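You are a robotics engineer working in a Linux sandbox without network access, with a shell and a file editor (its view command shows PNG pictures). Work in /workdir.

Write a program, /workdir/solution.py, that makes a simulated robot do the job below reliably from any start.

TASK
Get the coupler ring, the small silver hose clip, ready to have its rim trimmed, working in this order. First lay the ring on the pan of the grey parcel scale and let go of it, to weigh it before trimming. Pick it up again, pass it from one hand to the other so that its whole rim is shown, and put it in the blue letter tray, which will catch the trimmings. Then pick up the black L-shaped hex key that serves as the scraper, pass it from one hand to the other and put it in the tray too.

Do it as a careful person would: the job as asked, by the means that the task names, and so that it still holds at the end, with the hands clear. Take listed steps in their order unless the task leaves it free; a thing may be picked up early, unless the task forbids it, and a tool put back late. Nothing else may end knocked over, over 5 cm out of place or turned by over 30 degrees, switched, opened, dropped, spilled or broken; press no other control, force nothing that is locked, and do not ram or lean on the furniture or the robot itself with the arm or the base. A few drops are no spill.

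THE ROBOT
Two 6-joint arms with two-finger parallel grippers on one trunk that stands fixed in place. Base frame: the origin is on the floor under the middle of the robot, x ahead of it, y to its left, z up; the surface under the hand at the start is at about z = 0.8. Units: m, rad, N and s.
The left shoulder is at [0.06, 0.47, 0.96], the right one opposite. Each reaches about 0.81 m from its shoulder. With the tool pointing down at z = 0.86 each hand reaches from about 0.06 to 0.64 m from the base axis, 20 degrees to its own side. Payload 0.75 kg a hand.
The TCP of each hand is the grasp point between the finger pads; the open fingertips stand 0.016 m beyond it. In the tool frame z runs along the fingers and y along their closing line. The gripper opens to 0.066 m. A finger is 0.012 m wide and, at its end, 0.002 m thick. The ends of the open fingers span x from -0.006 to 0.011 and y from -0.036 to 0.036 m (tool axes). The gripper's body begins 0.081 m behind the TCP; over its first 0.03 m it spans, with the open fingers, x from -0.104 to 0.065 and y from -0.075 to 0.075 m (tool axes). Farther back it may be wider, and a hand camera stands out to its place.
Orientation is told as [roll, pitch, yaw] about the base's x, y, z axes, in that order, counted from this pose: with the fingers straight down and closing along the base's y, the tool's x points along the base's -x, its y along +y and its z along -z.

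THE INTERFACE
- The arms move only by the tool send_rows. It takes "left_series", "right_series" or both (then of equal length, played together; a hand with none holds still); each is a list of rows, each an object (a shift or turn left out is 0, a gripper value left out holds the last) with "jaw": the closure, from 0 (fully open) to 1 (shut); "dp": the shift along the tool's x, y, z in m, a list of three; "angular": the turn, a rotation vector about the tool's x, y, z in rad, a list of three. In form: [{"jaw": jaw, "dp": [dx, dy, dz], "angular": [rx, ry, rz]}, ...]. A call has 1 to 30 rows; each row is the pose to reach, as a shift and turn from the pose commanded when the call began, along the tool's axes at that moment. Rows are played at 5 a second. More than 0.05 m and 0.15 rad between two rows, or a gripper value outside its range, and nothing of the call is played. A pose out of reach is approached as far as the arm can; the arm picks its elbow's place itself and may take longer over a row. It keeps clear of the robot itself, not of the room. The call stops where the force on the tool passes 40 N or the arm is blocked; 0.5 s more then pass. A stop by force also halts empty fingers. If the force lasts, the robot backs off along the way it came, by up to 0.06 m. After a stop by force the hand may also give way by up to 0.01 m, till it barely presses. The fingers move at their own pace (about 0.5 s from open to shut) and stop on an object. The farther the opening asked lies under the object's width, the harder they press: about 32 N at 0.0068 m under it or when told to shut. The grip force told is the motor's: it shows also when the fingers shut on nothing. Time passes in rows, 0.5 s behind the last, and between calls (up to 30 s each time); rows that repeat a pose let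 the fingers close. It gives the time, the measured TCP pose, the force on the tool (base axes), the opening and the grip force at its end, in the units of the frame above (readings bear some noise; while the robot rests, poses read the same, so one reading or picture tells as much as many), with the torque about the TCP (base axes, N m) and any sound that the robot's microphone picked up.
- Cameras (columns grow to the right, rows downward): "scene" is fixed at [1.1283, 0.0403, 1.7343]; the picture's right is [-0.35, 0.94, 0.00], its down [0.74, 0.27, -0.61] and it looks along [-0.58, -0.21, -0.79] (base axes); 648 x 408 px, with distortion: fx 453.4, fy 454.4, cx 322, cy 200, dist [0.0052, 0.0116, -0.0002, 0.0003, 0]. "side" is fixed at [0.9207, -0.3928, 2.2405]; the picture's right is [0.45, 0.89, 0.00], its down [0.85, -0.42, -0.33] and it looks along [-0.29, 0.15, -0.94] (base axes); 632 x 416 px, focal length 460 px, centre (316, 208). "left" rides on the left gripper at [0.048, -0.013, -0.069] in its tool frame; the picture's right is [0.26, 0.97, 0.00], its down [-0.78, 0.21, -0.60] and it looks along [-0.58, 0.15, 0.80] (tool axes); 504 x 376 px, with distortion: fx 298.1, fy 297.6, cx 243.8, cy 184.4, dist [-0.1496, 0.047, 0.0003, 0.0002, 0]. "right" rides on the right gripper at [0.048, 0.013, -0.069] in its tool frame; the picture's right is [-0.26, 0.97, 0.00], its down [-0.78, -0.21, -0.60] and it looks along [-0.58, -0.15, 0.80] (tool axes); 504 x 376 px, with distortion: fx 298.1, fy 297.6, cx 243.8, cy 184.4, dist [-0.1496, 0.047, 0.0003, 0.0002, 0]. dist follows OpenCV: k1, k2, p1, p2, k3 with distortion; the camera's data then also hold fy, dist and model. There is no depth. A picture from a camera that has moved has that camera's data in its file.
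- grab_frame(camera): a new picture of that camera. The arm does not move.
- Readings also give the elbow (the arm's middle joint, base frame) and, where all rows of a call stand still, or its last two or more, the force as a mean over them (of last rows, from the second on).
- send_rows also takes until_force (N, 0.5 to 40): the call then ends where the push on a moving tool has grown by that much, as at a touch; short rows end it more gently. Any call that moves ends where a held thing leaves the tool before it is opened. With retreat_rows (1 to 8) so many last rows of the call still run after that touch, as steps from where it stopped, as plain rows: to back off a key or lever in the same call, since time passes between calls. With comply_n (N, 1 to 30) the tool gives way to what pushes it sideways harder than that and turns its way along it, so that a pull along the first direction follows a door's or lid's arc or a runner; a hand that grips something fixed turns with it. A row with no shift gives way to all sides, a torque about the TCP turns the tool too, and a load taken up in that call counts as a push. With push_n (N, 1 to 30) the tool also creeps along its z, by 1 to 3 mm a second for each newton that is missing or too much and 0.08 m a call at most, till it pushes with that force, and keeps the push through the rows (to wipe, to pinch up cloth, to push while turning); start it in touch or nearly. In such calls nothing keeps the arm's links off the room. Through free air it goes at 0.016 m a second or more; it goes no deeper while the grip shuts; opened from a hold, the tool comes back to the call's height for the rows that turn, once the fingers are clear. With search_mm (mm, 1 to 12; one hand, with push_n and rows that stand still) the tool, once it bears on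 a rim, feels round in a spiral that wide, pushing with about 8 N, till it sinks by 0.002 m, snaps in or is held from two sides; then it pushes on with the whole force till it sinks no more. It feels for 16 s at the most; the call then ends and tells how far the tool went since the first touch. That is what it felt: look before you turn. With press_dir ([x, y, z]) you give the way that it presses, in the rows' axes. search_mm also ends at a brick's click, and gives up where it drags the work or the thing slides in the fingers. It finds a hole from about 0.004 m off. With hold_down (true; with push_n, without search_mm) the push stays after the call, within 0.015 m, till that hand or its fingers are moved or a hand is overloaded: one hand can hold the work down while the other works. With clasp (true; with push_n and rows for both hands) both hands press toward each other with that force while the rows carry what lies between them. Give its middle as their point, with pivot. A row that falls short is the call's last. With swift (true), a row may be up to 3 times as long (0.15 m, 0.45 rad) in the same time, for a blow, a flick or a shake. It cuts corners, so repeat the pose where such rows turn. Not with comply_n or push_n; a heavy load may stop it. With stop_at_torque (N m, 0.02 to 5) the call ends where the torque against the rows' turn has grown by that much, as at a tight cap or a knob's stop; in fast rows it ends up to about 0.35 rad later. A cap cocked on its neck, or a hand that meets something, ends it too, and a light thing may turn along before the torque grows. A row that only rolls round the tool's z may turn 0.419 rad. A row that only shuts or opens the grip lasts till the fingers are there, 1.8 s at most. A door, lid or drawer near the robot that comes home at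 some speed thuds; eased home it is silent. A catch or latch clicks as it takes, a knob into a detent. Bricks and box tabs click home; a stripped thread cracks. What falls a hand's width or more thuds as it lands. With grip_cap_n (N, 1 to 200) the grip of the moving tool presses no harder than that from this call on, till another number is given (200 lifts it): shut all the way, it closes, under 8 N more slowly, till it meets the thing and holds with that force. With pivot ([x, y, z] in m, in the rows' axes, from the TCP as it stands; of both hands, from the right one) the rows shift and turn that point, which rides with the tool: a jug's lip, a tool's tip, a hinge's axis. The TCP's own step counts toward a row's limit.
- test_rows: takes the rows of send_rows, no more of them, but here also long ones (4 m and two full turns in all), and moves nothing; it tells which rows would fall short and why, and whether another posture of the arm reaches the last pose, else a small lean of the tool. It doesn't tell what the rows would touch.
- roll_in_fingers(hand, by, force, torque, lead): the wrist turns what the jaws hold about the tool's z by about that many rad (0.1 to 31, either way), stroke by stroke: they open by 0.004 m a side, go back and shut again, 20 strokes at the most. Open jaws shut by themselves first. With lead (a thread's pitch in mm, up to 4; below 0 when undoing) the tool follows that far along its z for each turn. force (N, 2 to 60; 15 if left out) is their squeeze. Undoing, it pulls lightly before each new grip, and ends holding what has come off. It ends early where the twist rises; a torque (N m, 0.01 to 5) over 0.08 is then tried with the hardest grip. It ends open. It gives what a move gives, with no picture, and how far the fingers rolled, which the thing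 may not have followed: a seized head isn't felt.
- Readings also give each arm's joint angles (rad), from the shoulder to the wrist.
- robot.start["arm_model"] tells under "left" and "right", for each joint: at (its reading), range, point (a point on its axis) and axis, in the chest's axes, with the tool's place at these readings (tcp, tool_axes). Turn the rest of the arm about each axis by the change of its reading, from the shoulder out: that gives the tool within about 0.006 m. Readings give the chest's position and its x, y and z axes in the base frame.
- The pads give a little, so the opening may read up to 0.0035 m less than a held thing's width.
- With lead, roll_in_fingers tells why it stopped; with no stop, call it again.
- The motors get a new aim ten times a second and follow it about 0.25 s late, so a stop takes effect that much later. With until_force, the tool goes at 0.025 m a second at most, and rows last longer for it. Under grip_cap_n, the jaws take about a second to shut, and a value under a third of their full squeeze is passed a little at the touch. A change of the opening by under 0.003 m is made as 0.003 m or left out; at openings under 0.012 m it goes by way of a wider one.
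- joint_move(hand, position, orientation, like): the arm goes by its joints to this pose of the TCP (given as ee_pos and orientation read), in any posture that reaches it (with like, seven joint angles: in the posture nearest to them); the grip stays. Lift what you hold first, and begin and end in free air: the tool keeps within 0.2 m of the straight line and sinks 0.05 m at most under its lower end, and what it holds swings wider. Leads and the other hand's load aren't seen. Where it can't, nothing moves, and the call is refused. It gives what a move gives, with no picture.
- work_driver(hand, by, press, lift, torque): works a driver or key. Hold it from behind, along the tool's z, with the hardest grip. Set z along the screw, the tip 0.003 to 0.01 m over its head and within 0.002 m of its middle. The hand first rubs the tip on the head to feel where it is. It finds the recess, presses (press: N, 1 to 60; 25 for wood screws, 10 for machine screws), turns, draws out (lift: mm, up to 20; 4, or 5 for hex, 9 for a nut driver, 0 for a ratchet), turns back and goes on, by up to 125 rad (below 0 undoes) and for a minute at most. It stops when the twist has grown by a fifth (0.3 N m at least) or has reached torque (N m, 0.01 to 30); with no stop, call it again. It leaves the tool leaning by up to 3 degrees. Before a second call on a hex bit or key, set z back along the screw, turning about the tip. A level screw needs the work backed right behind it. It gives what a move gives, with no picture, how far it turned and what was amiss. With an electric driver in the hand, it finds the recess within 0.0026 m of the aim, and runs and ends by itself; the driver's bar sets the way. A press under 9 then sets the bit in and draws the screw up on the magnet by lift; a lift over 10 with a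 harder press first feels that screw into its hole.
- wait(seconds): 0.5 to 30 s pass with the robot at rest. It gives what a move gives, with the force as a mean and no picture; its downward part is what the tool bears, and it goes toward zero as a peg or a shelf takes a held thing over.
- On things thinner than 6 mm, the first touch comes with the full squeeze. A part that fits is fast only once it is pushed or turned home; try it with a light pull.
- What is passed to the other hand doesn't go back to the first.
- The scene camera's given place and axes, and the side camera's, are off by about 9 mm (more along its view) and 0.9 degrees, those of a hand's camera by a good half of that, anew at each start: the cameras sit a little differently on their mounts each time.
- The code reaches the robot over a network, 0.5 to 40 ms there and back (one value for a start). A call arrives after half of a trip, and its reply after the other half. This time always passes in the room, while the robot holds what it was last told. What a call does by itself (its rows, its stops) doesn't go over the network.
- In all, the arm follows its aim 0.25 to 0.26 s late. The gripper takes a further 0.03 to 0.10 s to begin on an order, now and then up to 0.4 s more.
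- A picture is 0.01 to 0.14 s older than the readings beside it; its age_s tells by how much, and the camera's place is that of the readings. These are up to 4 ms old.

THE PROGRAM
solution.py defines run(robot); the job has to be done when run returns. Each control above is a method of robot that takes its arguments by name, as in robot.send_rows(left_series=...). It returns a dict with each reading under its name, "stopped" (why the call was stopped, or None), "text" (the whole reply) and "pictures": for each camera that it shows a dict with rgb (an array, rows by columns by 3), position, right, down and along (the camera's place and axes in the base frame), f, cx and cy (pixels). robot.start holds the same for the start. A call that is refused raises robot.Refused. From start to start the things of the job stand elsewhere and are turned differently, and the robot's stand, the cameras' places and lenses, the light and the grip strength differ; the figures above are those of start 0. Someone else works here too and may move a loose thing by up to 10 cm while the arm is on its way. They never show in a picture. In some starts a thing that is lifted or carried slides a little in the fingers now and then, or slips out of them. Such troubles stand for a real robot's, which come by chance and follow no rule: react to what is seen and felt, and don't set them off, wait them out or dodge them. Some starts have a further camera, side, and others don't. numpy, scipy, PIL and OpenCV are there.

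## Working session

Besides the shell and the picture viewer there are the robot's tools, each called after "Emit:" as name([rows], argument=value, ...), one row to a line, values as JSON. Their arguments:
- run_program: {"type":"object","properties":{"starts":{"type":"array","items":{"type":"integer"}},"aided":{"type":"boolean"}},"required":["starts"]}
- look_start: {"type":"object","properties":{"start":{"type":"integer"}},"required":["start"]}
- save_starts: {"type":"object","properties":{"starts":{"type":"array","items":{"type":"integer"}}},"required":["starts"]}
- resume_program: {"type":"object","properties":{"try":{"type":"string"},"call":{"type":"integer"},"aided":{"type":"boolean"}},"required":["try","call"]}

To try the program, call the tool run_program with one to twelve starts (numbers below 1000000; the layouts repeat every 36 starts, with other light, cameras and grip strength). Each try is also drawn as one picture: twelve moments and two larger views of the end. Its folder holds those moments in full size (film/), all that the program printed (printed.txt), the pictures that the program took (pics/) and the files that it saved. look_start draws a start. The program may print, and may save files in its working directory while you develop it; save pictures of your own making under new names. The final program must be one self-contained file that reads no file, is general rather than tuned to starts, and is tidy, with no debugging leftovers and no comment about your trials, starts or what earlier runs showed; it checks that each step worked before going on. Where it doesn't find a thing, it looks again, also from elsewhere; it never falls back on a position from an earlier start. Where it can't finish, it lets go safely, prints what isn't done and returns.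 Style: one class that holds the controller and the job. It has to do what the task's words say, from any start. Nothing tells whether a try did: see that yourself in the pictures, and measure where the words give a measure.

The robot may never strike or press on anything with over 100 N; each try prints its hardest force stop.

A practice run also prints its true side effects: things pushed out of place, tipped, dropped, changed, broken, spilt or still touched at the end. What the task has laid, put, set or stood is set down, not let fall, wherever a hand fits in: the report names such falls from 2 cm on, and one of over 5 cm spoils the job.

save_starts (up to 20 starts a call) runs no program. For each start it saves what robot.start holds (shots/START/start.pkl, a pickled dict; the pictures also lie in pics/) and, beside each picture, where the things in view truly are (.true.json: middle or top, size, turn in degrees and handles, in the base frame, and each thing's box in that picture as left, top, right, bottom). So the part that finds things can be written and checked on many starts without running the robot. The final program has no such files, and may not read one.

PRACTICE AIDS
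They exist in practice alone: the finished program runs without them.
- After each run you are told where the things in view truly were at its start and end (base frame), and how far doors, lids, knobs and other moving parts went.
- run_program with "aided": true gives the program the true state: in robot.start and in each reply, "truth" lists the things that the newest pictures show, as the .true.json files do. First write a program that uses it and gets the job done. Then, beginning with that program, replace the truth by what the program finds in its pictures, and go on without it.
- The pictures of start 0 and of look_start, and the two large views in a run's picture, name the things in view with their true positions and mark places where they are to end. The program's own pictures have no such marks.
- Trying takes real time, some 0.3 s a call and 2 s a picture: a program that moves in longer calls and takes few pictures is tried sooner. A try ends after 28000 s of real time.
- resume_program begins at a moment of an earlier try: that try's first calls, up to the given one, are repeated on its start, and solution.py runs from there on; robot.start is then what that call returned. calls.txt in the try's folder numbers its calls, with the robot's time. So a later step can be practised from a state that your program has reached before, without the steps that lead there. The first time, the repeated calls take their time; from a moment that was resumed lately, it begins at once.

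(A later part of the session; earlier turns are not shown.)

```bash
cd /workdir && cat src/b_vision.py src/c_finders.py
```

```text
# ---------------------------------------------------------------- pictures

def make_view(picture, mount=None):
    """A picture with its camera; mount corrects the camera's pose in its own frame."""
    axes = np.column_stack([picture["right"], picture["down"], picture["along"]])
    pose = pose_of(picture["position"], Rotation.from_matrix(axes).as_matrix())
    rgb = np.asarray(picture["rgb"], np.float32)
    return SimpleNamespace(
        rgb=rgb, light=(rgb.max(2) + rgb.mean(2)) / 2, free=np.ones(rgb.shape[:2], np.float32),
        pose=pose if mount is None else pose @ mount,
        focal=np.array([picture["f"], picture.get("fy", picture["f"])]),
        centre=np.array([picture["cx"], picture["cy"]]), dist=picture.get("dist", (0, 0)))


def project(view, points):
    local = to_local(view.pose, points)
    flat = local[..., :2] / np.maximum(local[..., 2:], 1e-3)
    r2 = np.minimum((flat ** 2).sum(-1, keepdims=True), 2.0)
    return flat * (1 + r2 * (view.dist[0] + r2 * view.dist[1])) * view.focal + view.centre


def pixel_size(view, point):
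    return np.linalg.norm(point - view.pose[:3, 3]) / view.focal[0]


def sample(image, pixels, order=1):
    return map_coordinates(image, [pixels[..., 1], pixels[..., 0]], order=order)


def blurred(image, sigma):
    return cv2.GaussianBlur(image, (0, 0), sigma)


def gradient_of(image):
    return cv2.Sobel(image, -1, 1, 0, scale=0.125) + 1j * cv2.Sobel(image, -1, 0, 1, scale=0.125)


def edge_field(image, free, signed):
    """Edge normals as a complex image whose length tends to 1 where they stand out of the grain.

    Unsigned, it has the doubled angle and answers to thin lines as well as to steps.
    """
    smooth = blurred(image, 0.7)
    field = gradient_of(smooth)
    if not signed:
        xx, xy, yy = (cv2.Sobel(smooth, -1, 2 - k, k, scale=0.25) for k in range(3))
        field = field ** 2 + 1.5 * (xx - yy + 2j * xy) * (xx + yy)
    size = np.abs(field) if signed else np.sqrt(np.abs(field))
    grain = 2 * np.median(size[free > 0]) + 0.6 if free.any() else 1.0
    contrast = np.hypot(cv2.dilate(size, np.ones((3, 3))), grain)
    return field / contrast ** (1 if signed else 2) * cv2.erode(free, np.ones((5, 5)))


def flatten(view, image, plane, half, step):
    """The image as it lies on the xy plane of a pose (rows along x), and where it is seen."""
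    xs, ys = span(half[0], step), span(half[1], step)
    points = to_base(plane, grid(xs, ys, [0.0])).reshape(len(xs), len(ys), 3)
    pixels = project(view, points).astype(np.float32)
    flat = cv2.remap(image, pixels, None, cv2.INTER_LINEAR, borderMode=cv2.BORDER_REPLICATE)
    return flat, cv2.remap(view.free, pixels, None, cv2.INTER_NEAREST), points


def correlate(image, kernel):
    return cv2.filter2D(np.float32(image), -1, np.float32(kernel), borderType=cv2.BORDER_CONSTANT)


def peaks(score, count, gap):
    """Indices of the highest places of a score image, at least gap pixels apart."""
    score, found = score.copy(), []
    for _ in range(count):
        row, column = np.unravel_index(score.argmax(), score.shape)
        found.append((row, column))
        cv2.circle(score, (int(column), int(row)), int(gap), -9.0, -1)
    return found


# ---------------------------------------------------------------- outlines
# An outline is a set of points on a thing's edges and, for each, a second point just outside it
# in the picture. It is given in the thing's own frame, for an eye at a place in that frame.

def seen_from(eye, points, tangents, outward):
    across = unit(np.cross(tangents, points - eye))
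    return points, points + 1e-4 * across * np.sign((across * outward).sum(1))[:, None]


def finger_corners(side, opening):
    """One finger's outline in the tool frame: inner root, the tip's two ends, outer root."""
    y = side * opening / 2
    inner, outer = np.array([PAD_X[0], y, TIP_Z]), np.array([PAD_X[1], y + side * 0.002, TIP_Z])
    return [inner + 0.03 * np.array([-0.348, side * 0.093, -1]), inner, np.array([PAD_X[1], y, TIP_Z]),
            outer, outer + 0.022 * np.array([0.203, side * 0.429, -1])]


def finger_outline(eye, opening):
    parts = []
    for side in (-1, 1):
        root, inner, tip, outer, back = finger_corners(side, opening)
        for start, end, outward in ((root, inner, (-1, -side, 0)), (inner, tip, (0, -side, 1)),
                                    (outer, back, (0, side, 1))):
            points = start + np.linspace(0.12, 0.88, 10)[:, None] * (end - start)
            parts.append(seen_from(eye, points, end - start, np.array(outward)))
    return tuple(np.vstack(part) for part in zip(*parts))


def ring_outline(eye):
    """The ring lies about its middle, with its axis along z."""
    angles = np.linspace(0, 2 * np.pi, 48, endpoint=False)
    outward = np.column_stack([np.cos(angles), np.sin(angles), 0 * angles])
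    rise = np.sign(eye[2]) * RING_HEIGHT / 2 * UP
    near = outward @ eye > RING_RADIUS
    lower = outward * (RING_RADIUS + np.where(near, 0.5, -0.5)[:, None] * RING_WALL) - rise
    at_rim = lower + (eye - lower) * (2 * rise[2] / (eye[2] + rise[2]))
    shown = near | (np.hypot(at_rim[:, 0], at_rim[:, 1]) < RING_RADIUS - 0.0015)
    shown &= np.linalg.norm(np.cross(unit(lower - eye), unit(outward * RING_RADIUS + rise - eye)), axis=1) > 0.012
    points = np.vstack([outward * RING_RADIUS + rise, lower[shown]])
    outward = np.vstack([outward, outward[shown]])
    return seen_from(eye, points, np.cross(UP, outward), outward)


def key_axis(step=0.003):
    """The key's middle line: from its straight end along x, then round the bend along y."""
    long = np.arange(0, KEY_LONG - KEY_BEND, step)
    arc = np.linspace(0, np.pi / 2, 5)
    short = np.linspace(KEY_BEND + step, KEY_SHORT, 9)
    x = np.r_[long, KEY_LONG - KEY_BEND * (1 - np.sin(arc)), KEY_LONG + 0 * short]
    return np.column_stack([x, np.r_[0 * long, KEY_BEND * (1 - np.cos(arc)), short], 0 * x])


def key_outline(eye):
    axis = key_axis()
    tangents = unit(np.gradient(axis, axis=0))
    across = unit(np.cross(tangents, axis - eye))
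    points, outward = [axis[1:-1] + s * 0.54 * KEY_THICK * across[1:-1] for s in (-1, 1)], [-across[1:-1], across[1:-1]]
    for end, way in ((0, -1), (-1, 1)):
        beyond = unit(np.cross(across[end], axis[end] - eye))
        beyond *= np.sign(beyond @ tangents[end]) * way
        bulge = beyond - tangents[end] * (beyond @ tangents[end])
        points.append(axis[end] + 0.48 * KEY_THICK * unit(bulge) + span(0.0008, 0.0004)[:, None] * across[end])
        outward.append(np.tile(beyond, (5, 1)))
    points = np.vstack(points)
    return points, points + 1e-4 * np.vstack(outward)


def box_outline(eye, size, heights):
    """The silhouette of a box on z = 0 with sides of these heights, without its corners."""
    parts = []
    for (axis, way), height in zip(product((0, 1), (-1, 1)), heights):
        outward, along = np.eye(3)[axis] * way, np.eye(3)[1 - axis]
        points = outward * size[axis] / 2 + np.linspace(-1, 1, 20)[:, None] * along * (size[1 - axis] / 2 - 0.02)
        facing = outward @ eye > size[axis] / 2
        parts.append(seen_from(eye, points + (0 if facing else height) * UP, along, outward))
    return tuple(np.vstack(part) for part in zip(*parts))


def scale_outline(eye):
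    return box_outline(eye, SCALE_SIZE, [SCALE_SIZE[2]] * 4)


def tray_outline(eye):
    return box_outline(eye, TRAY_SIZE, [TRAY_FLOOR] + [TRAY_SIZE[2]] * 3)


def outline_pixels(view, pose, outline):
    points, outside = outline(to_local(pose, view.pose[:3, 3]))
    pixels = project(view, to_base(pose, points))
    return points, pixels, unit(project(view, to_base(pose, outside)) - pixels)


def edge_match(field, pixels, normals, signed):
    """How well an edge field agrees with outward normals: brighter outside if signed, else either way."""
    normals = normals[..., 0] + 1j * normals[..., 1]
    return (sample(field, pixels) * np.conj(normals if signed else normals ** 2)).real


def best_shift(view, outline, pose, shifts, signed):
    """The pose, shifted to where its outline lies best on the picture's edges; small shifts win ties."""
    field = edge_field(view.light, view.free, signed)
    points, _, normals = outline_pixels(view, pose, outline)
    points = to_base(pose, points)
    sigma = max(0.7, 0.0007 / pixel_size(view, points.mean(0)))
    field = blurred(field.real, sigma) + 1j * blurred(field.imag, sigma)
    scores = np.concatenate([edge_match(field, project(view, points + part[:, None]), normals, signed).mean(1)
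                             for part in np.array_split(shifts, len(shifts) // 4000 + 1)])
    size = (shifts ** 2).sum(1)
    return shifted(pose, shifts[(scores * (1 - 0.2 * size / size.max())).argmax()])


def fit_outline(view, outline, pose, spread, reaches, signed, image=None, expected=None):
    """Fits a pose to the edges near its outline; spread tells how far it may be from the expected one.

    The result has the pose, the share of the outline that is in view and how well that share is borne out.
    """
    field = edge_field(view.light if image is None else image, view.free, signed)
    expected = pose if expected is None else expected
    stiffness = 1 / np.asarray(spread) ** 2
    for reach in reaches:
        points, pixels, normals = outline_pixels(view, pose, outline)
        steps = span(reach + 2, 0.5)
        match = edge_match(field, pixels[:, None] + steps[:, None] * normals[:, None], normals[:, None], signed)
        match = gaussian_filter1d(match, 2.0, axis=1)
        best = np.clip((match * np.exp(-0.3 * (steps / reach) ** 2)).argmax(1), 1, len(steps) - 2)
        before, at, after = (match[np.arange(len(best)), best + k] for k in (-1, 0, 1))
        between = np.clip((after - before) / np.maximum(4 * at - 2 * before - 2 * after, 1e-6), -2, 2)
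        targets = pixels + (steps[best] + 0.5 * between)[:, None] * normals
        strength = np.clip(at, 0, 1) ** 2
        for _ in range(4):
            pixels = project(view, to_base(pose, points))
            misses = ((targets - pixels) * normals).sum(1)
            nudges = [np.tile(axis, (len(points), 1)) for axis in np.eye(3)] + [np.cross(axis, points) for axis in np.eye(3)]
            slopes = np.array([((project(view, to_base(pose, points + 1e-4 * nudge)) - pixels) * normals).sum(1) * 1e4
                               for nudge in nudges])
            weights = strength / (1 + (2.5 * misses / reach) ** 2) ** 2 / max(1.0, reach / 2) ** 2
            back = np.linalg.inv(pose) @ expected
            step = np.linalg.solve(slopes * weights @ slopes.T + np.diag(stiffness),
                                   slopes @ (weights * misses) + stiffness * np.r_[back[:3, 3], rotation_vector(back[:3, :3])])
            pose = pose @ pose_of(step[:3], turn(*step[3:]))
    _, pixels, normals = outline_pixels(view, pose, outline)
    shown = sample(cv2.erode(view.free, np.ones((5, 5))), pixels, 0) > 0
    match = edge_match(field, pixels[:, None] + span(1, 1)[:, None] * normals[:, None], normals[:, None], signed)
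    return SimpleNamespace(pose=pose, shown=shown.mean(), support=match.max(1)[shown].mean() if shown.any() else 0.0)


def mask_fingers(view, tool, opening):
    """Marks the hand's own fingers as not seen."""
    for side in (-1, 1):
        root, inner, tip, outer, back = finger_corners(side, opening)
        steps = np.linspace(0, 1, 12)[:, None]
        border = np.vstack([inner + (root - inner) * 2.2 * steps[::-1], tip, outer + (back - outer) * 3 * steps])
        pixels = project(view, to_base(tool, border))
        height, width = view.free.shape
        polygon = np.int32(np.clip(np.vstack([pixels, [width / 2 + side * width, 2 * height]]), -4000, 4000))
        cv2.fillPoly(view.free, [polygon], 0.0)
        cv2.polylines(view.free, [polygon], True, 0.0, 5)


def camera_mount(picture, tool, opening):
    """The correction of a hand camera's pose that puts the fingers where the picture shows them."""
    view = make_view(picture)
    frame = pose_of(view.pose[:3, 3], tool[:3, :3])
    origin = to_local(tool, frame[:3, 3])

    def outline(eye):
        return tuple(part - origin for part in finger_outline(eye + origin, opening))

    guess = best_shift(view, outline, frame, grid(*[span(0.015, 0.001)] * 3), True)
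    fit = fit_outline(view, outline, guess, [0.005] * 3 + [0.006] * 3, (5, 3, 2, 2), True, expected=frame)
    fit.mount = np.linalg.inv(view.pose) @ frame @ np.linalg.inv(fit.pose) @ view.pose
    return fit


# ---------------------------------------------------------------- finding things

def search_step(view, plane):
    return np.clip(pixel_size(view, plane[:3, 3]) * 0.75, 0.0006, 0.0015)


def ring_candidates(view, plane, half, count):
    """Likely poses of a ring whose middle lies about on the plane, with their scores."""
    step = search_step(view, plane)
    x, y = np.meshgrid(*[span(RING_RADIUS + 10 * step, step)] * 2, indexing="ij")
    off = (np.hypot(x, y) - RING_RADIUS) / step
    band = np.exp(-off ** 2 / 6) - 0.3 * np.exp(-off ** 2 / 40)
    kernel = band * np.exp(2j * np.arctan2(x, y)) / band.clip(0).sum()
    flat, seen, points = flatten(view, view.light, plane, half, step)
    field = edge_field(flat, seen, False)
    score = correlate(field.real, kernel.real) + correlate(field.imag, kernel.imag)
    return [(pose_of(points[at], plane[:3, :3]), score[at]) for at in peaks(score, count, 0.025 / step)]


def housing_turn(view, ring):
    """The ring's pose, turned about its axis so that x points to the middle of the screw housing."""
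    angles = np.radians(np.arange(0, 360, 5))
    outward = np.column_stack([np.cos(angles), np.sin(angles), 0 * angles])
    rise = np.sign(to_local(ring, view.pose[:3, 3])[2]) * 0.003 * UP
    pixels = project(view, to_base(ring, outward * np.arange(0.0245, 0.029, 0.001)[:, None, None] + rise))
    detail = np.abs(gradient_of(blurred(view.light, 0.7))) * cv2.erode(view.free, np.ones((5, 5)))
    profile = gaussian_filter1d(np.sqrt(sample(detail, pixels).mean(0)), 4, mode="wrap")
    return ring @ pose_of(rotation=turn(z=angles[profile.argmax()]))


def key_candidates(view, plane, half, count):
    """Likely poses of a key that lies about on the plane, on either of its sides, with their scores.

    A key is a dark line that stops at both ends; parts of it may be lost against a dark ground.
    """
    step = max(search_step(view, plane), 0.001)
    flat, seen, points = flatten(view, view.light, plane, half, step)
    flat = blurred(flat, 0.6)
    disc = cv2.getStructuringElement(cv2.MORPH_ELLIPSE, (int(0.006 / step) * 2 + 1,) * 2)
    around = cv2.morphologyEx(flat, cv2.MORPH_CLOSE, disc)
    ground = np.percentile(flat[seen > 0], 75) + 1 if seen.any() else 255
    line = np.clip(3 * (1 - flat / (around + 1)) - 0.4, 0, 1) * np.clip(4 * around / ground - 1, 0, 1) * seen
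    bright = (1 - line) * np.clip(4 * flat / ground - 1.8, 0, 1) * seen
    middle, size = np.array([0.055, 0.008, 0]), len(span(0.08, step))
    axis = key_axis() - middle
    past_ends = [axis[0] - [[0.006, 0, 0], [0.02, 0, 0]], axis[-1] + [[0, 0.006, 0], [0, 0.02, 0]]]

    def distance_to(curves, frame):
        image = np.ones((size, size), np.uint8)
        cv2.polylines(image, [np.int32(np.round((c @ frame.T)[:, 1::-1] / step + size // 2)) for c in curves], False, 0)
        return cv2.distanceTransform(image, cv2.DIST_L2, 3) * step

    frames = [turn(z=yaw) @ turn(x=flip) for yaw, flip in product(np.radians(np.arange(0, 360, 5)), (0, np.pi))]
    best, which = np.full(flat.shape, -9, np.float32), np.zeros(flat.shape, int)
    for index, frame in enumerate(frames):
        off = distance_to([axis], frame)
        on, beside, past = off < 0.0016, (off > 0.006) & (off < 0.012), distance_to(past_ends, frame) < 0.003
        score = correlate(line - bright, on / on.sum()) - correlate(line, 2 * beside / beside.sum() + past / past.sum())
        which[score > best] = index
        best = np.maximum(best, score)
    return [(pose_of(points[at], plane[:3, :3] @ frames[which[at]]) @ pose_of(-middle), best[at])
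            for at in peaks(best, count, 0.02 / step)]


def refit(view, thing, expected, slack, tilt, turns=(np.eye(3),)):
    """Fits a thing that lies within slack of the expected pose, tilted by about tilt or by one of the turns."""
    middle = to_base(expected, thing.middle)
    along = unit(middle - view.pose[:3, 3])
    right = unit(np.cross(view.pose[:3, 1], along))
    shifts = grid(span(slack, 0.0015), span(slack, 0.0015), span(slack, 0.004)) @ [right, np.cross(along, right), along]
    fits = []
    for rotation in turns:
        turned = expected @ pose_of(thing.pivot) @ pose_of(rotation=rotation) @ pose_of(-thing.pivot)
        guess = best_shift(view, thing.outline, turned, shifts, thing.signed)
        fits.append(fit_outline(view, thing.outline, guess, [slack / 2] * 3 + [tilt, tilt, 0.1], (6, 3, 2),
                                thing.signed, expected=turned))
    return max(fits, key=lambda fit: fit.support * fit.shown ** 0.5)


def box_candidates(view, image, box, plane, half, yaws):
    """Likely poses of a box that stands on the plane, by the edges of its silhouette."""
    step, size = 0.004, 161
    flat, seen, points = flatten(view, blurred(image, 0.7), plane, half, step)
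    field = edge_field(flat, seen, box.signed)
    eye, scores = to_local(plane, view.pose[:3, 3]), []
    for yaw in yaws:
        on, outside = (part @ turn(z=yaw).T for part in box.outline(eye @ turn(z=yaw)))
        on, outside = ((eye + (part - eye) * eye[2] / (eye[2] - part[:, 2:]))[:, :2] for part in (on, outside))
        kernel = np.zeros((size, size), complex)
        np.add.at(kernel, tuple(np.clip(np.int32(np.round(on / step)) + size // 2, 0, size - 1).T),
                  (unit(outside - on) @ [1j, 1]) ** (1 if box.signed else 2))
        scores.append(sum(correlate(part(field), blurred(part(kernel).copy(), 1.0)) for part in (np.real, np.imag)))
    scores = np.array(scores)
    best = np.where(beyond(plane, half - 0.22, points) < 0, scores.max(0), -9)
    return [pose_of(points[at], turn(z=yaws[scores[:, at[0], at[1]].argmax()])) for at in peaks(best, 10, 4)]


def find_box(view, box, centre, half, yaws=np.radians(np.arange(0, 360, 3)), tilt=0.01):
    """The best fit of a box on the table within half of the centre, seen by a camera that may be off by tilt."""
    image = box.image(view)
    spread, reaches = [0.03, 0.03, 0.3 * tilt, tilt, tilt, 0.1], (6, 3, 2) if tilt <= 0.01 else (20, 10, 5, 3, 2)
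    poses = box_candidates(view, image, box, pose_of([*centre[:2], TABLE_Z]), np.add(half, 0.22), yaws)
    return max((fit_outline(view, box.outline, pose, spread, reaches, box.signed, image) for pose in poses),
               key=lambda fit: fit.support * fit.shown ** 0.5)


def not_blue(view):
    """An image in which blue things are dark, with their slots filled."""
    red, green, blue = np.moveaxis(blurred(view.rgb, 0.6), 2, 0)
    share = np.clip((blue - (red + green) / 2) / (blue + 15), 0, 0.3)
    return 300 * (0.3 - cv2.morphologyEx(share, cv2.MORPH_CLOSE, np.ones((5, 5))))
```

```bash
cd /workdir && cat dev/z_debug.py dev/lib.py dev/mont.py
```

```text
# ======== dev only ========
import pickle, time, os
np.set_printoptions(precision=4, suppress=True, linewidth=200)
LOG = []; VIEWS = []
class Spy:
    def __init__(s, r): s.r = r; s.start = r.start; s.Refused = r.Refused; s.n = 0; s.truth = r.start.get('truth'); s.clock = 0
    def __getattr__(s, name):
        def f(**kw):
            r = getattr(s.r, name)(**kw); s.n += 1
            s.truth = r.get('truth', s.truth); s.clock = r.get('clock', s.clock)
            t = r['text']
            if r.get('stopped') or (name != 'grab_frame' and not t.startswith('clock')) or 'heard' in t:
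                print('   !! call', s.n, name, r.get('stopped'), '|', t[:t.find('clock:')][:250].replace('\n', ' '), [l for l in t.split('\n') if 'heard' in l])
            LOG.append((s.n, name, kw, {k: v for k, v in r.items() if k not in ('pictures', 'text')}))
            return r
        return f
def _draw(v, pose, ol, text):
    im = np.ascontiguousarray(np.uint8(v.rgb[..., ::-1])); im[v.free == 0] = im[v.free == 0] // 2 + np.uint8([30, 0, 30])
    for p in outline_pixels(v, pose, ol)[1]:
        if np.abs(p).max() < 3000: cv2.circle(im, tuple(np.int32(np.round(p))), 1, (0, 255, 0), -1)
    cv2.line(im, *[tuple(np.int32(np.clip(q, -3000, 3000))) for q in project(v, to_base(pose, [[0, 0, 0], [.012, 0, 0]]))], (0, 0, 255), 1)
    cv2.putText(im, text, (4, 368), 0, .55, (0, 255, 255), 2); cv2.imwrite('ov_%03d.jpg' % SPY.n, im)
def _rec(kind, view, what, fit, **kw):
    VIEWS.append(dict(n=SPY.n, kind=kind, what=what.name, pose=view.pose, rgb=np.uint8(view.rgb), free=view.free > 0, fit=fit.pose, support=fit.support, tool=dict(JOB.tool), truth=SPY.truth, **kw))
_refit, _find_box = refit, find_box
def refit(view, thing, expected, slack, tilt, turns=(np.eye(3),)):
    fit = _refit(view, thing, expected, slack, tilt, turns)
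    d = (to_base(fit.pose, thing.pivot) - to_base(expected, thing.pivot)) * 1e3
    P = housing_turn(view, fit.pose) if thing.name == 'ring' else fit.pose
    print('  [%d] refit %s sup %.2f shown %.2f moved %s rot %s hturn %.0f' % (SPY.n, thing.name, fit.support, fit.shown, d.round(1), np.degrees(rotation_vector(expected[:3, :3].T @ fit.pose[:3, :3])).round(0), np.degrees(yaw_of(expected[:3, :3].T @ P[:3, 0]))))
    _draw(view, P, thing.outline, '%d %.2f' % (SPY.n, fit.support)); _rec('refit', view, thing, fit, expected=expected, slack=slack, tilt=tilt, turns=turns)
    return fit
def find_box(view, box, *a):
    fit = _find_box(view, box, *a)
    print('  [%d] box %s sup %.2f shown %.2f at %s tilt %.1f' % (SPY.n, box.name, fit.support, fit.shown, fit.pose[:3, 3].round(3), np.degrees(np.arccos(fit.pose[2, 2]))))
    _draw(view, fit.pose, box.outline, '%d %.2f' % (SPY.n, fit.support)); _rec('box', view, box, fit, args=a)
    return fit
def _wrap(name, after=None):
    f = getattr(RingAndKeyJob, name)
    def g(self, *a, **k):
        if not after: print('[%d] t%.0f %s %s' % (SPY.n, SPY.clock, name, ' '.join(getattr(x, 'name', x) for x in a if isinstance(x, str) or hasattr(x, 'name'))))
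        r = f(self, *a, **k)
        if after: after(self, r, *a)
        return r
    setattr(RingAndKeyJob, name, g)
for _n in ('pick_up', 'hand_over', 'put', 'set_aside', 'find', 'survey', 'recover'): _wrap(_n)
def _sight(self, fit, view, thing, spot):
    print('  [%d] sight %s q %.2f sup %.2f shown %.2f at %s off %s' % (SPY.n, thing.name, fit.quality, fit.support, fit.shown, to_base(fit.pose, thing.middle).round(3), ((to_base(fit.pose, thing.middle) - spot) * 1e3).round(0)))
    _draw(view, fit.pose, thing.outline, '%d q%.2f' % (SPY.n, fit.quality)); _rec('sight', view, thing, fit, spot=spot)
_wrap('sight', _sight)
def _touch(self, r, hand, goal, start):
    print('  [%d] touched, off goal mm %s tilt %.0f' % (SPY.n, ((self.tool[hand] - goal)[:3, 3] * 1e3).round(1), np.degrees(np.arccos(-goal[2, 2]))))
_wrap('touch_down', _touch)
_wrap('grasp', lambda self, r, hand, thing, ih: print('  [%d] grasp w %.4f in hand %s' % (SPY.n, self.opening[hand], (ih[:3, 3] * 1e3).round(1))))
_wrap('survey', lambda self, r, hand, box: print('    box now', box.pose[:2, 3].round(3)))
_wrap('check_ring_in_hand', lambda self, r, hand: print('    in hand', (self.in_hand[hand][:3, 3] * 1e3).round(1)))
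_sd = RingAndKeyJob.set_down
def _set_down(self, hand, thing, plan):
    print('  set_down cost %.1f tilt %.0f at %s' % (plan.cost, np.degrees(plan.tilt), plan.pose[:3, 3].round(3))); _sd(self, hand, thing, plan)
RingAndKeyJob.set_down = _set_down
_mv = RingAndKeyJob.move
def _move(self, hand, goal, tol):
    n = SPY.n; _mv(self, hand, goal, tol); e = distance(self.tool[hand], pulled_in(hand, goal))
    if SPY.n - n > 3 or e > tol: print('    (move took %d calls, left %.1f mm of %.1f)' % (SPY.n - n, e * 1e3, tol * 1e3))
RingAndKeyJob.move = _move
def run(robot):
    global SPY, JOB
    SPY = Spy(robot); JOB = RingAndKeyJob(SPY); t = time.process_time()
    try: JOB.run()
    finally:
        print('calls', SPY.n, 'cpu', round(time.process_time() - t), 'lag', {h: (JOB.lag[h] * 1e3).round(0).tolist() for h in HANDS})
        pickle.dump(LOG, open('log.pkl', 'wb')); pickle.dump(VIEWS, open('views.pkl', 'wb'))
import sys, pickle, json, glob, time, os
os.chdir('/workdir'); sys.path.insert(0,'/workdir/dev')
from mont import mont
exec(''.join(open(f).read() for f in sorted(glob.glob('/workdir/src/[a-y]_*.py'))))
np.set_printoptions(precision=4,suppress=True,linewidth=170)
def start(i): return pickle.load(open(f'/workdir/shots/{i}/start.pkl','rb'))
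def truths(i):
    T={}
    for f in glob.glob(f'/workdir/shots/{i}/pics/*.true.json'):
        for t in json.load(open(f))['things']: T[t['name']]=t
    return T
def tool_of(r,h): return pose_of(r[h+'_ee_pos'],Rotation.from_euler('xyz',r[h+'_orientation']).as_matrix()@FINGERS_DOWN)
def bgr(v): return np.ascontiguousarray(np.uint8(v.rgb[...,::-1]))
def draw(v,items,z=2,mask=True):
    im=bgr(v)
    if mask: im[v.free==0]=im[v.free==0]//2+np.uint8([40,0,40])
    im=cv2.resize(im,None,fx=z,fy=z,interpolation=cv2.INTER_CUBIC)
    for pose,ol,col in items:
        _,px,n=outline_pixels(v,pose,ol)
        for p in px:
            if np.abs(p).max()<3000: cv2.circle(im,tuple(np.int32(np.round((p+.5)*z-.5))),1,col,-1)
    return im
import sys, cv2, numpy as np, glob, os
def mont(files,out,cols=4,scale=1.,size=(504,376)):
    ims=[]
    for f in files:
        im=cv2.imread(f) if isinstance(f,str) else f
        im=cv2.resize(im,(int(size[0]*scale),int(size[1]*scale)),interpolation=cv2.INTER_AREA if scale<1 else cv2.INTER_CUBIC)
        if isinstance(f,str): cv2.putText(im,os.path.basename(f)[:-4],(4,16),0,0.5,(0,255,255),1)
        ims.append(im)
    while len(ims)%cols: ims.append(np.zeros_like(ims[0]))
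    cv2.imwrite(out,np.vstack([np.hstack(ims[r:r+cols]) for r in range(0,len(ims),cols)]))
if __name__=='__main__':
    mont(sys.argv[4:],sys.argv[1],int(sys.argv[2]),float(sys.argv[3]))
```

Emit:
run_program(starts=[8], aided=true)

```text
start 8: the program ran to its end; ended at 308 s after 200 calls; force stops 1, the hardest at 40 N; side effects: none; picture: runs/006_start8/film.png
truly, at the start (base frame, m): hose clip middle [0.287, 0.192, 0.806], turned -86.0 degrees; parcel scale pan top [0.346, -0.17, 0.818], turned -90.0 degrees; rack letter tray top [0.699, -0.119, 0.804], turned -140.0 degrees; hex key middle [0.384, 0.008, 0.802], turned 101.0 degrees; parcel scale middle [0.328, -0.17, 0.809], turned -90.0 degrees; parcel scale tare button middle [0.242, -0.225, 0.819], slid to -0.0 (shut 0.0, open 0.002)
truly, at the end (base frame, m): hose clip middle [0.633, -0.146, 0.809], turned 109.0 degrees; parcel scale pan top [0.346, -0.17, 0.818], turned -90.0 degrees; rack letter tray top [0.699, -0.119, 0.804], turned -140.0 degrees; hex key middle [0.606, -0.052, 0.806], turned 43.0 degrees; parcel scale tare button middle [0.242, -0.225, 0.819], slid to -0.0 (shut 0.0, open 0.002); parcel scale middle [0.328, -0.17, 0.809], turned -90.0 degrees
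truly, parts that move: parcel scale tare button slides from 0 (shut) to 2 (open) mm: -0 at the start, -0 to -0 on the way, -0 at the end
over left ring
  [92] refit ring sup 0.50 shown 1.00 moved [-14.2  -4.6 -12.3] rot [1. 0. 0.] hturn -20
  [94] refit ring sup 0.51 shown 1.00 moved [-2.9  4.1 -0.2] rot [ 3. -1. -0.] hturn 105
  [96] refit ring sup 0.47 shown 1.00 moved [0.2 1.1 0.6] rot [ 1. -0. -0.] hturn 165
  [99] grasp w 0.0399 in hand [3.4 0.8 9.2]
[103] t171 put right ring tray
  set_down cost 5.0 tilt 24 at [ 0.63  -0.146  0.823]
    (move took 6 calls, left 8.7 mm of 2.0)
  [118] touched, off goal mm [ 1.8  0.5 -0.7] tilt 24
[121] t193 find ring right
  [124] sight ring q 0.37 sup 0.61 shown 1.00 at [ 0.638 -0.143  0.804] off [ 6.  0. -6.]
Done: passing the ring and putting it in the tray
[124] t196 find key
  [126] sight key q 0.84 sup 0.92 shown 1.00 at [0.392 0.018 0.799] off [ 6. -1. -4.]
[126] t199 survey right tray
    box now [ 0.695 -0.107]
[126] t199 pick_up left key
  [130] refit key sup 0.93 shown 0.58 moved [-8.8  4.6 14.6] rot [-0. -0.  1.] hturn 1
  [134] refit key sup 0.93 shown 0.51 moved [ 1.  -1.9  7.3] rot [ 0. -0.  0.] hturn 0
  [138] refit key sup 0.92 shown 0.47 moved [ 1.9 -0.8  4.7] rot [ 0. -0.  0.] hturn 0
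  [143] touched, off goal mm [ 0.1 -0.7 -2.5] tilt 5
  [144] grasp w 0.0046 in hand [-13.4  -0.   16.2]
[145] t227 hand_over left key
  [152] refit key sup 0.84 shown 1.00 moved [-18.3 -14.2 -26. ] rot [ -1. -15.  -1.] hturn -1
  [154] refit key sup 0.82 shown 0.87 moved [-4.9  0.2  7.7] rot [-1. -1. -2.] hturn -2
  [158] refit key sup 0.80 shown 0.91 moved [ 1.5 -1.9  1.6] rot [ 2.  1. -0.] hturn -0
  [162] refit key sup 0.79 shown 0.93 moved [-0.3 -0.5  0.8] rot [ 1.  0. -0.] hturn -0
  [163] grasp w 0.0049 in hand [55.4 -0.1 -2. ]
[167] t262 put right key tray
  set_down cost 12.2 tilt 28 at [ 0.596 -0.033  0.831]
    (move took 4 calls, left 3.9 mm of 6.0)
    (move took 6 calls, left 7.3 mm of 2.0)
  [189] touched, off goal mm [ 2.   1.2 -5.4] tilt 28
[192] t291 find key right
  [195] sight key q 0.71 sup 0.88 shown 1.00 at [ 0.605 -0.039  0.805] off [-2. -4. -1.]
Done: passing the key and putting it in the tray
[195] t294 find ring
  [197] sight ring q 0.36 sup 0.61 shown 1.00 at [ 0.638 -0.143  0.804] off [-0. -0. -1.]
[197] t299 find key
  [199] sight key q 0.72 sup 0.89 shown 1.00 at [ 0.605 -0.039  0.805] off [-0. -0. -1.]
Done: checking the tray
calls 200 cpu 46 lag {'left': [[-21.0, 23.0, -11.0, 17.0, 13.0, 16.0], [6.0, 25.0, -13.0, -25.0, -10.0, -43.0]], 'right': [[2.0, 27.0, -9.0, -1.0, -14.0, 0.0], [-3.0, 21.0, -7.0, -5.0, -11.0, -3.0]]}
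```

View /workdir/runs/006_start8/film.png

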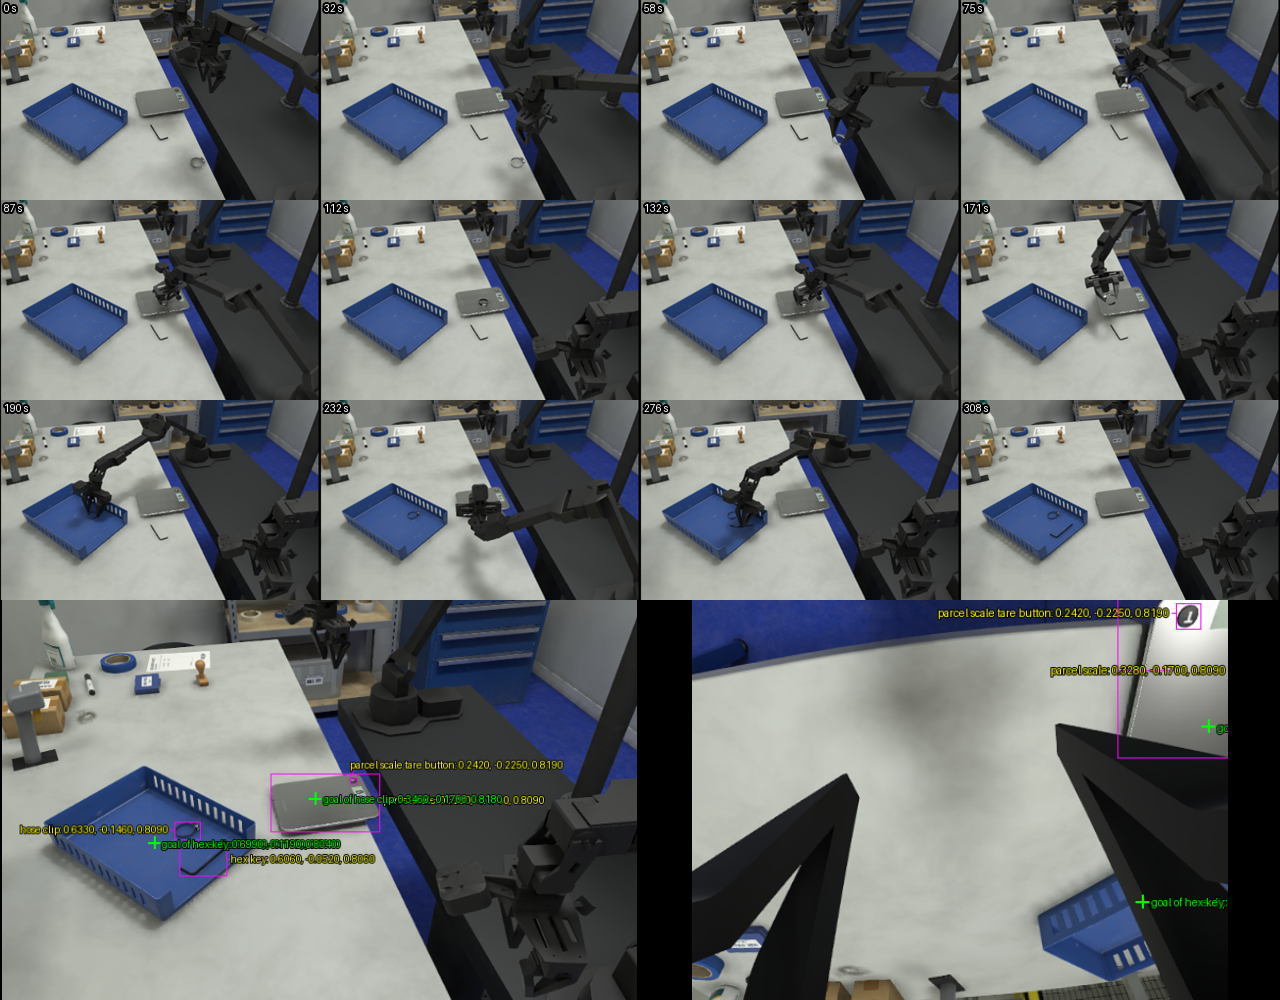

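```bash
cd /workdir && head -c 4500 runs/006_start8/printed.txt; ls runs/006_start8 | head -50 | tr '\n' ' '
```

```text
  [4] box scale sup 0.70 shown 1.00 at [ 0.331 -0.163  0.799] tilt 0.5
  [4] box scale sup 0.70 shown 1.00 at [ 0.331 -0.163  0.799] tilt 0.5
  [4] box tray sup 0.92 shown 1.00 at [ 0.697 -0.125  0.796] tilt 0.8
  [4] box tray sup 0.92 shown 1.00 at [ 0.697 -0.125  0.796] tilt 0.8
[4] t2 survey right tray
  [7] box tray sup 0.92 shown 0.66 at [ 0.698 -0.113  0.801] tilt 2.0
    box now [ 0.695 -0.107]
[7] t14 survey left scale
  [10] box scale sup 0.81 shown 0.76 at [ 0.32  -0.166  0.803] tilt 2.1
    box now [ 0.327 -0.165]
Done: getting ready
[10] t22 find ring
  [12] sight ring q 0.26 sup 0.67 shown 1.00 at [0.283 0.19  0.805] off [-5. -1. -1.]
[12] t32 survey left scale
    box now [ 0.327 -0.165]
[12] t32 pick_up left ring
  [15] refit ring sup 0.59 shown 1.00 moved [ -0.8   7.7 -10.7] rot [ 1. -1. -0.] hturn -0
  [17] refit ring sup 0.58 shown 1.00 moved [ 2.2 -1.   5.4] rot [ 1. -3. -0.] hturn -0
  [19] refit ring sup 0.53 shown 1.00 moved [1.4 0.2 0.8] rot [ 1. -2. -0.] hturn -150
  [23] touched, off goal mm [1.7 0.6 3. ] tilt 20
   !! call 24 send_rows stopped in row 1 (left hand): the force on the tool passed its limit at 40 N (the readings are from after the stop); the commanded pose is now the measured one |  []
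  [25] grasp w 0.0407 in hand [ 3.5 -0.  12. ]
  [27] refit ring sup 0.42 shown 0.81 moved [-1.4 -1.2 -2.5] rot [2. 3. 0.] hturn -5
    in hand [ 6.2 -0.1 13.7]
[27] t58 put left ring scale
  set_down cost 1.7 tilt 24 at [ 0.326 -0.137  0.84 ]
    (move took 5 calls, left 5.1 mm of 6.0)
  [39] touched, off goal mm [ 1.1 -1.9 21.9] tilt 24
Trouble in weighing the ring: the left hand met something on its way down
[39] t74 recover 
[40] t75 put left ring scale
  set_down cost 1.7 tilt 24 at [ 0.326 -0.137  0.84 ]
  [52] touched, off goal mm [ 1.5 -2.7  0.1] tilt 24
[56] t92 find ring left
  [59] sight ring q 0.27 sup 0.58 shown 1.00 at [ 0.323 -0.148  0.82 ] off [-5. -7. -4.]
Done: weighing the ring
[60] t99 find ring
  [63] sight ring q 0.34 sup 0.77 shown 1.00 at [ 0.331 -0.145  0.813] off [ 8.  3. -7.]
[63] t106 survey right tray
    box now [ 0.695 -0.107]
[63] t106 pick_up left ring
    (move took 4 calls, left 2.4 mm of 7.0)
  [69] refit ring sup 0.63 shown 1.00 moved [-4.1 -3.7  1.3] rot [0. 0. 0.] hturn 35
  [71] refit ring sup 0.51 shown 1.00 moved [-0.6  5.3 -3.8] rot [ 1. -0.  0.] hturn -5
  [73] refit ring sup 0.52 shown 1.00 moved [1.4 1.  0.3] rot [ 3. -0.  0.] hturn 0
    (move took 6 calls, left 3.1 mm of 2.0)
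  [83] touched, off goal mm [ 1.2 -0.1  6. ] tilt 25
  [84] grasp w 0.0414 in hand [ 3.5  0.  12.3]
  [86] refit ring sup 0.41 shown 0.83 moved [-0.3  1.5 -2.3] rot [0. 2. 0.] hturn 0
    in hand [ 5.8  0.4 13.7]
[86] t138 hand_over left ring
  [92] refit ring sup 0.50 shown 1.00 moved [-14.2  -4.6 -12.3] rot [1. 0. 0.] hturn -20
  [94] refit ring sup 0.51 shown 1.00 moved [-2.9  4.1 -0.2] rot [ 3. -1. -0.] hturn 105
  [96] refit ring sup 0.47 shown 1.00 moved [0.2 1.1 0.6] rot [ 1. -0. -0.] hturn 165
  [99] grasp w 0.0399 in hand [3.4 0.8 9.2]
[103] t171 put right ring tray
  set_down cost 5.0 tilt 24 at [ 0.63  -0.146  0.823]
    (move took 6 calls, left 8.7 mm of 2.0)
  [118] touched, off goal mm [ 1.8  0.5 -0.7] tilt 24
[121] t193 find ring right
  [124] sight ring q 0.37 sup 0.61 shown 1.00 at [ 0.638 -0.143  0.804] off [ 6.  0. -6.]
Done: passing the ring and putting it in the tray
[124] t196 find key
  [126] sight key q 0.84 sup 0.92 shown 1.00 at [0.392 0.018 0.799] off [ 6. -1. -4.]
[126] t199 survey right tray
    box now [ 0.695 -0.107]
[126] t199 pick_up left key
  [130] refit key sup 0.93 shown 0.58 moved [-8.8  4.6 14.6] rot [-0. -0.  1.] hturn 1
  [134] refit key sup 0.93 shown 0.51 moved [ 1.  -1.9  7.3] rot [ 0. -0.  0.] hturn 0
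  [138] refit key sup 0.92 shown 0.47 moved [ 1.9 -0.8  4.7] rot [ 0. -0.  0.] hturn 0
  [143] touched, off goal mm [ 0.1 -0.7 -2.5] tilt 5
  [144] grasp w 0.0046 in hand [-13.4  -0.   16.2]
[145] t227 hand_over left key
  [152] refit key sup 0.84 shown 1.00 moved [-18.3 -14.2 -26. ] rot [ -1. -15.  -1.] hturn -1
  [154] refit key sup 0.82 shown 0.87 moved [-4.9  0.2  7.7] rot [-1. -1. -2.] hturn -2
  [158] refit key sup 0.80 shown 0.91 moved [ 1.5 -1.9  1.6] rot [ 2.  1. -0.] hturn -0
  [162] refit key sup 0.79 shown 0.93 moved [-0.3 -0.5  0.8] rot [ 1.  0. -0.] hturn -0
  [163] grasp w 0.0049 in hand [55.4 -0.1 -2. ]
[167] t262 put right key tray
  set_down cost 12.2 tilt 28 at [ 0.596 -0.033  0.831]
    (move took 4 calls, left 3.9 mmcalls.txt film film.png log.pkl ov_004.jpg ov_007.jpg ov_010.jpg ov_012.jpg ov_015.jpg ov_017.jpg ov_019.jpg ov_027.jpg ov_059.jpg ov_063.jpg ov_069.jpg ov_071.jpg ov_073.jpg ov_086.jpg ov_092.jpg ov_094.jpg ov_096.jpg ov_124.jpg ov_126.jpg ov_130.jpg ov_134.jpg ov_138.jpg ov_152.jpg ov_154.jpg ov_158.jpg ov_162.jpg ov_195.jpg ov_197.jpg ov_199.jpg pics printed.txt solution.py views.pkl 
```

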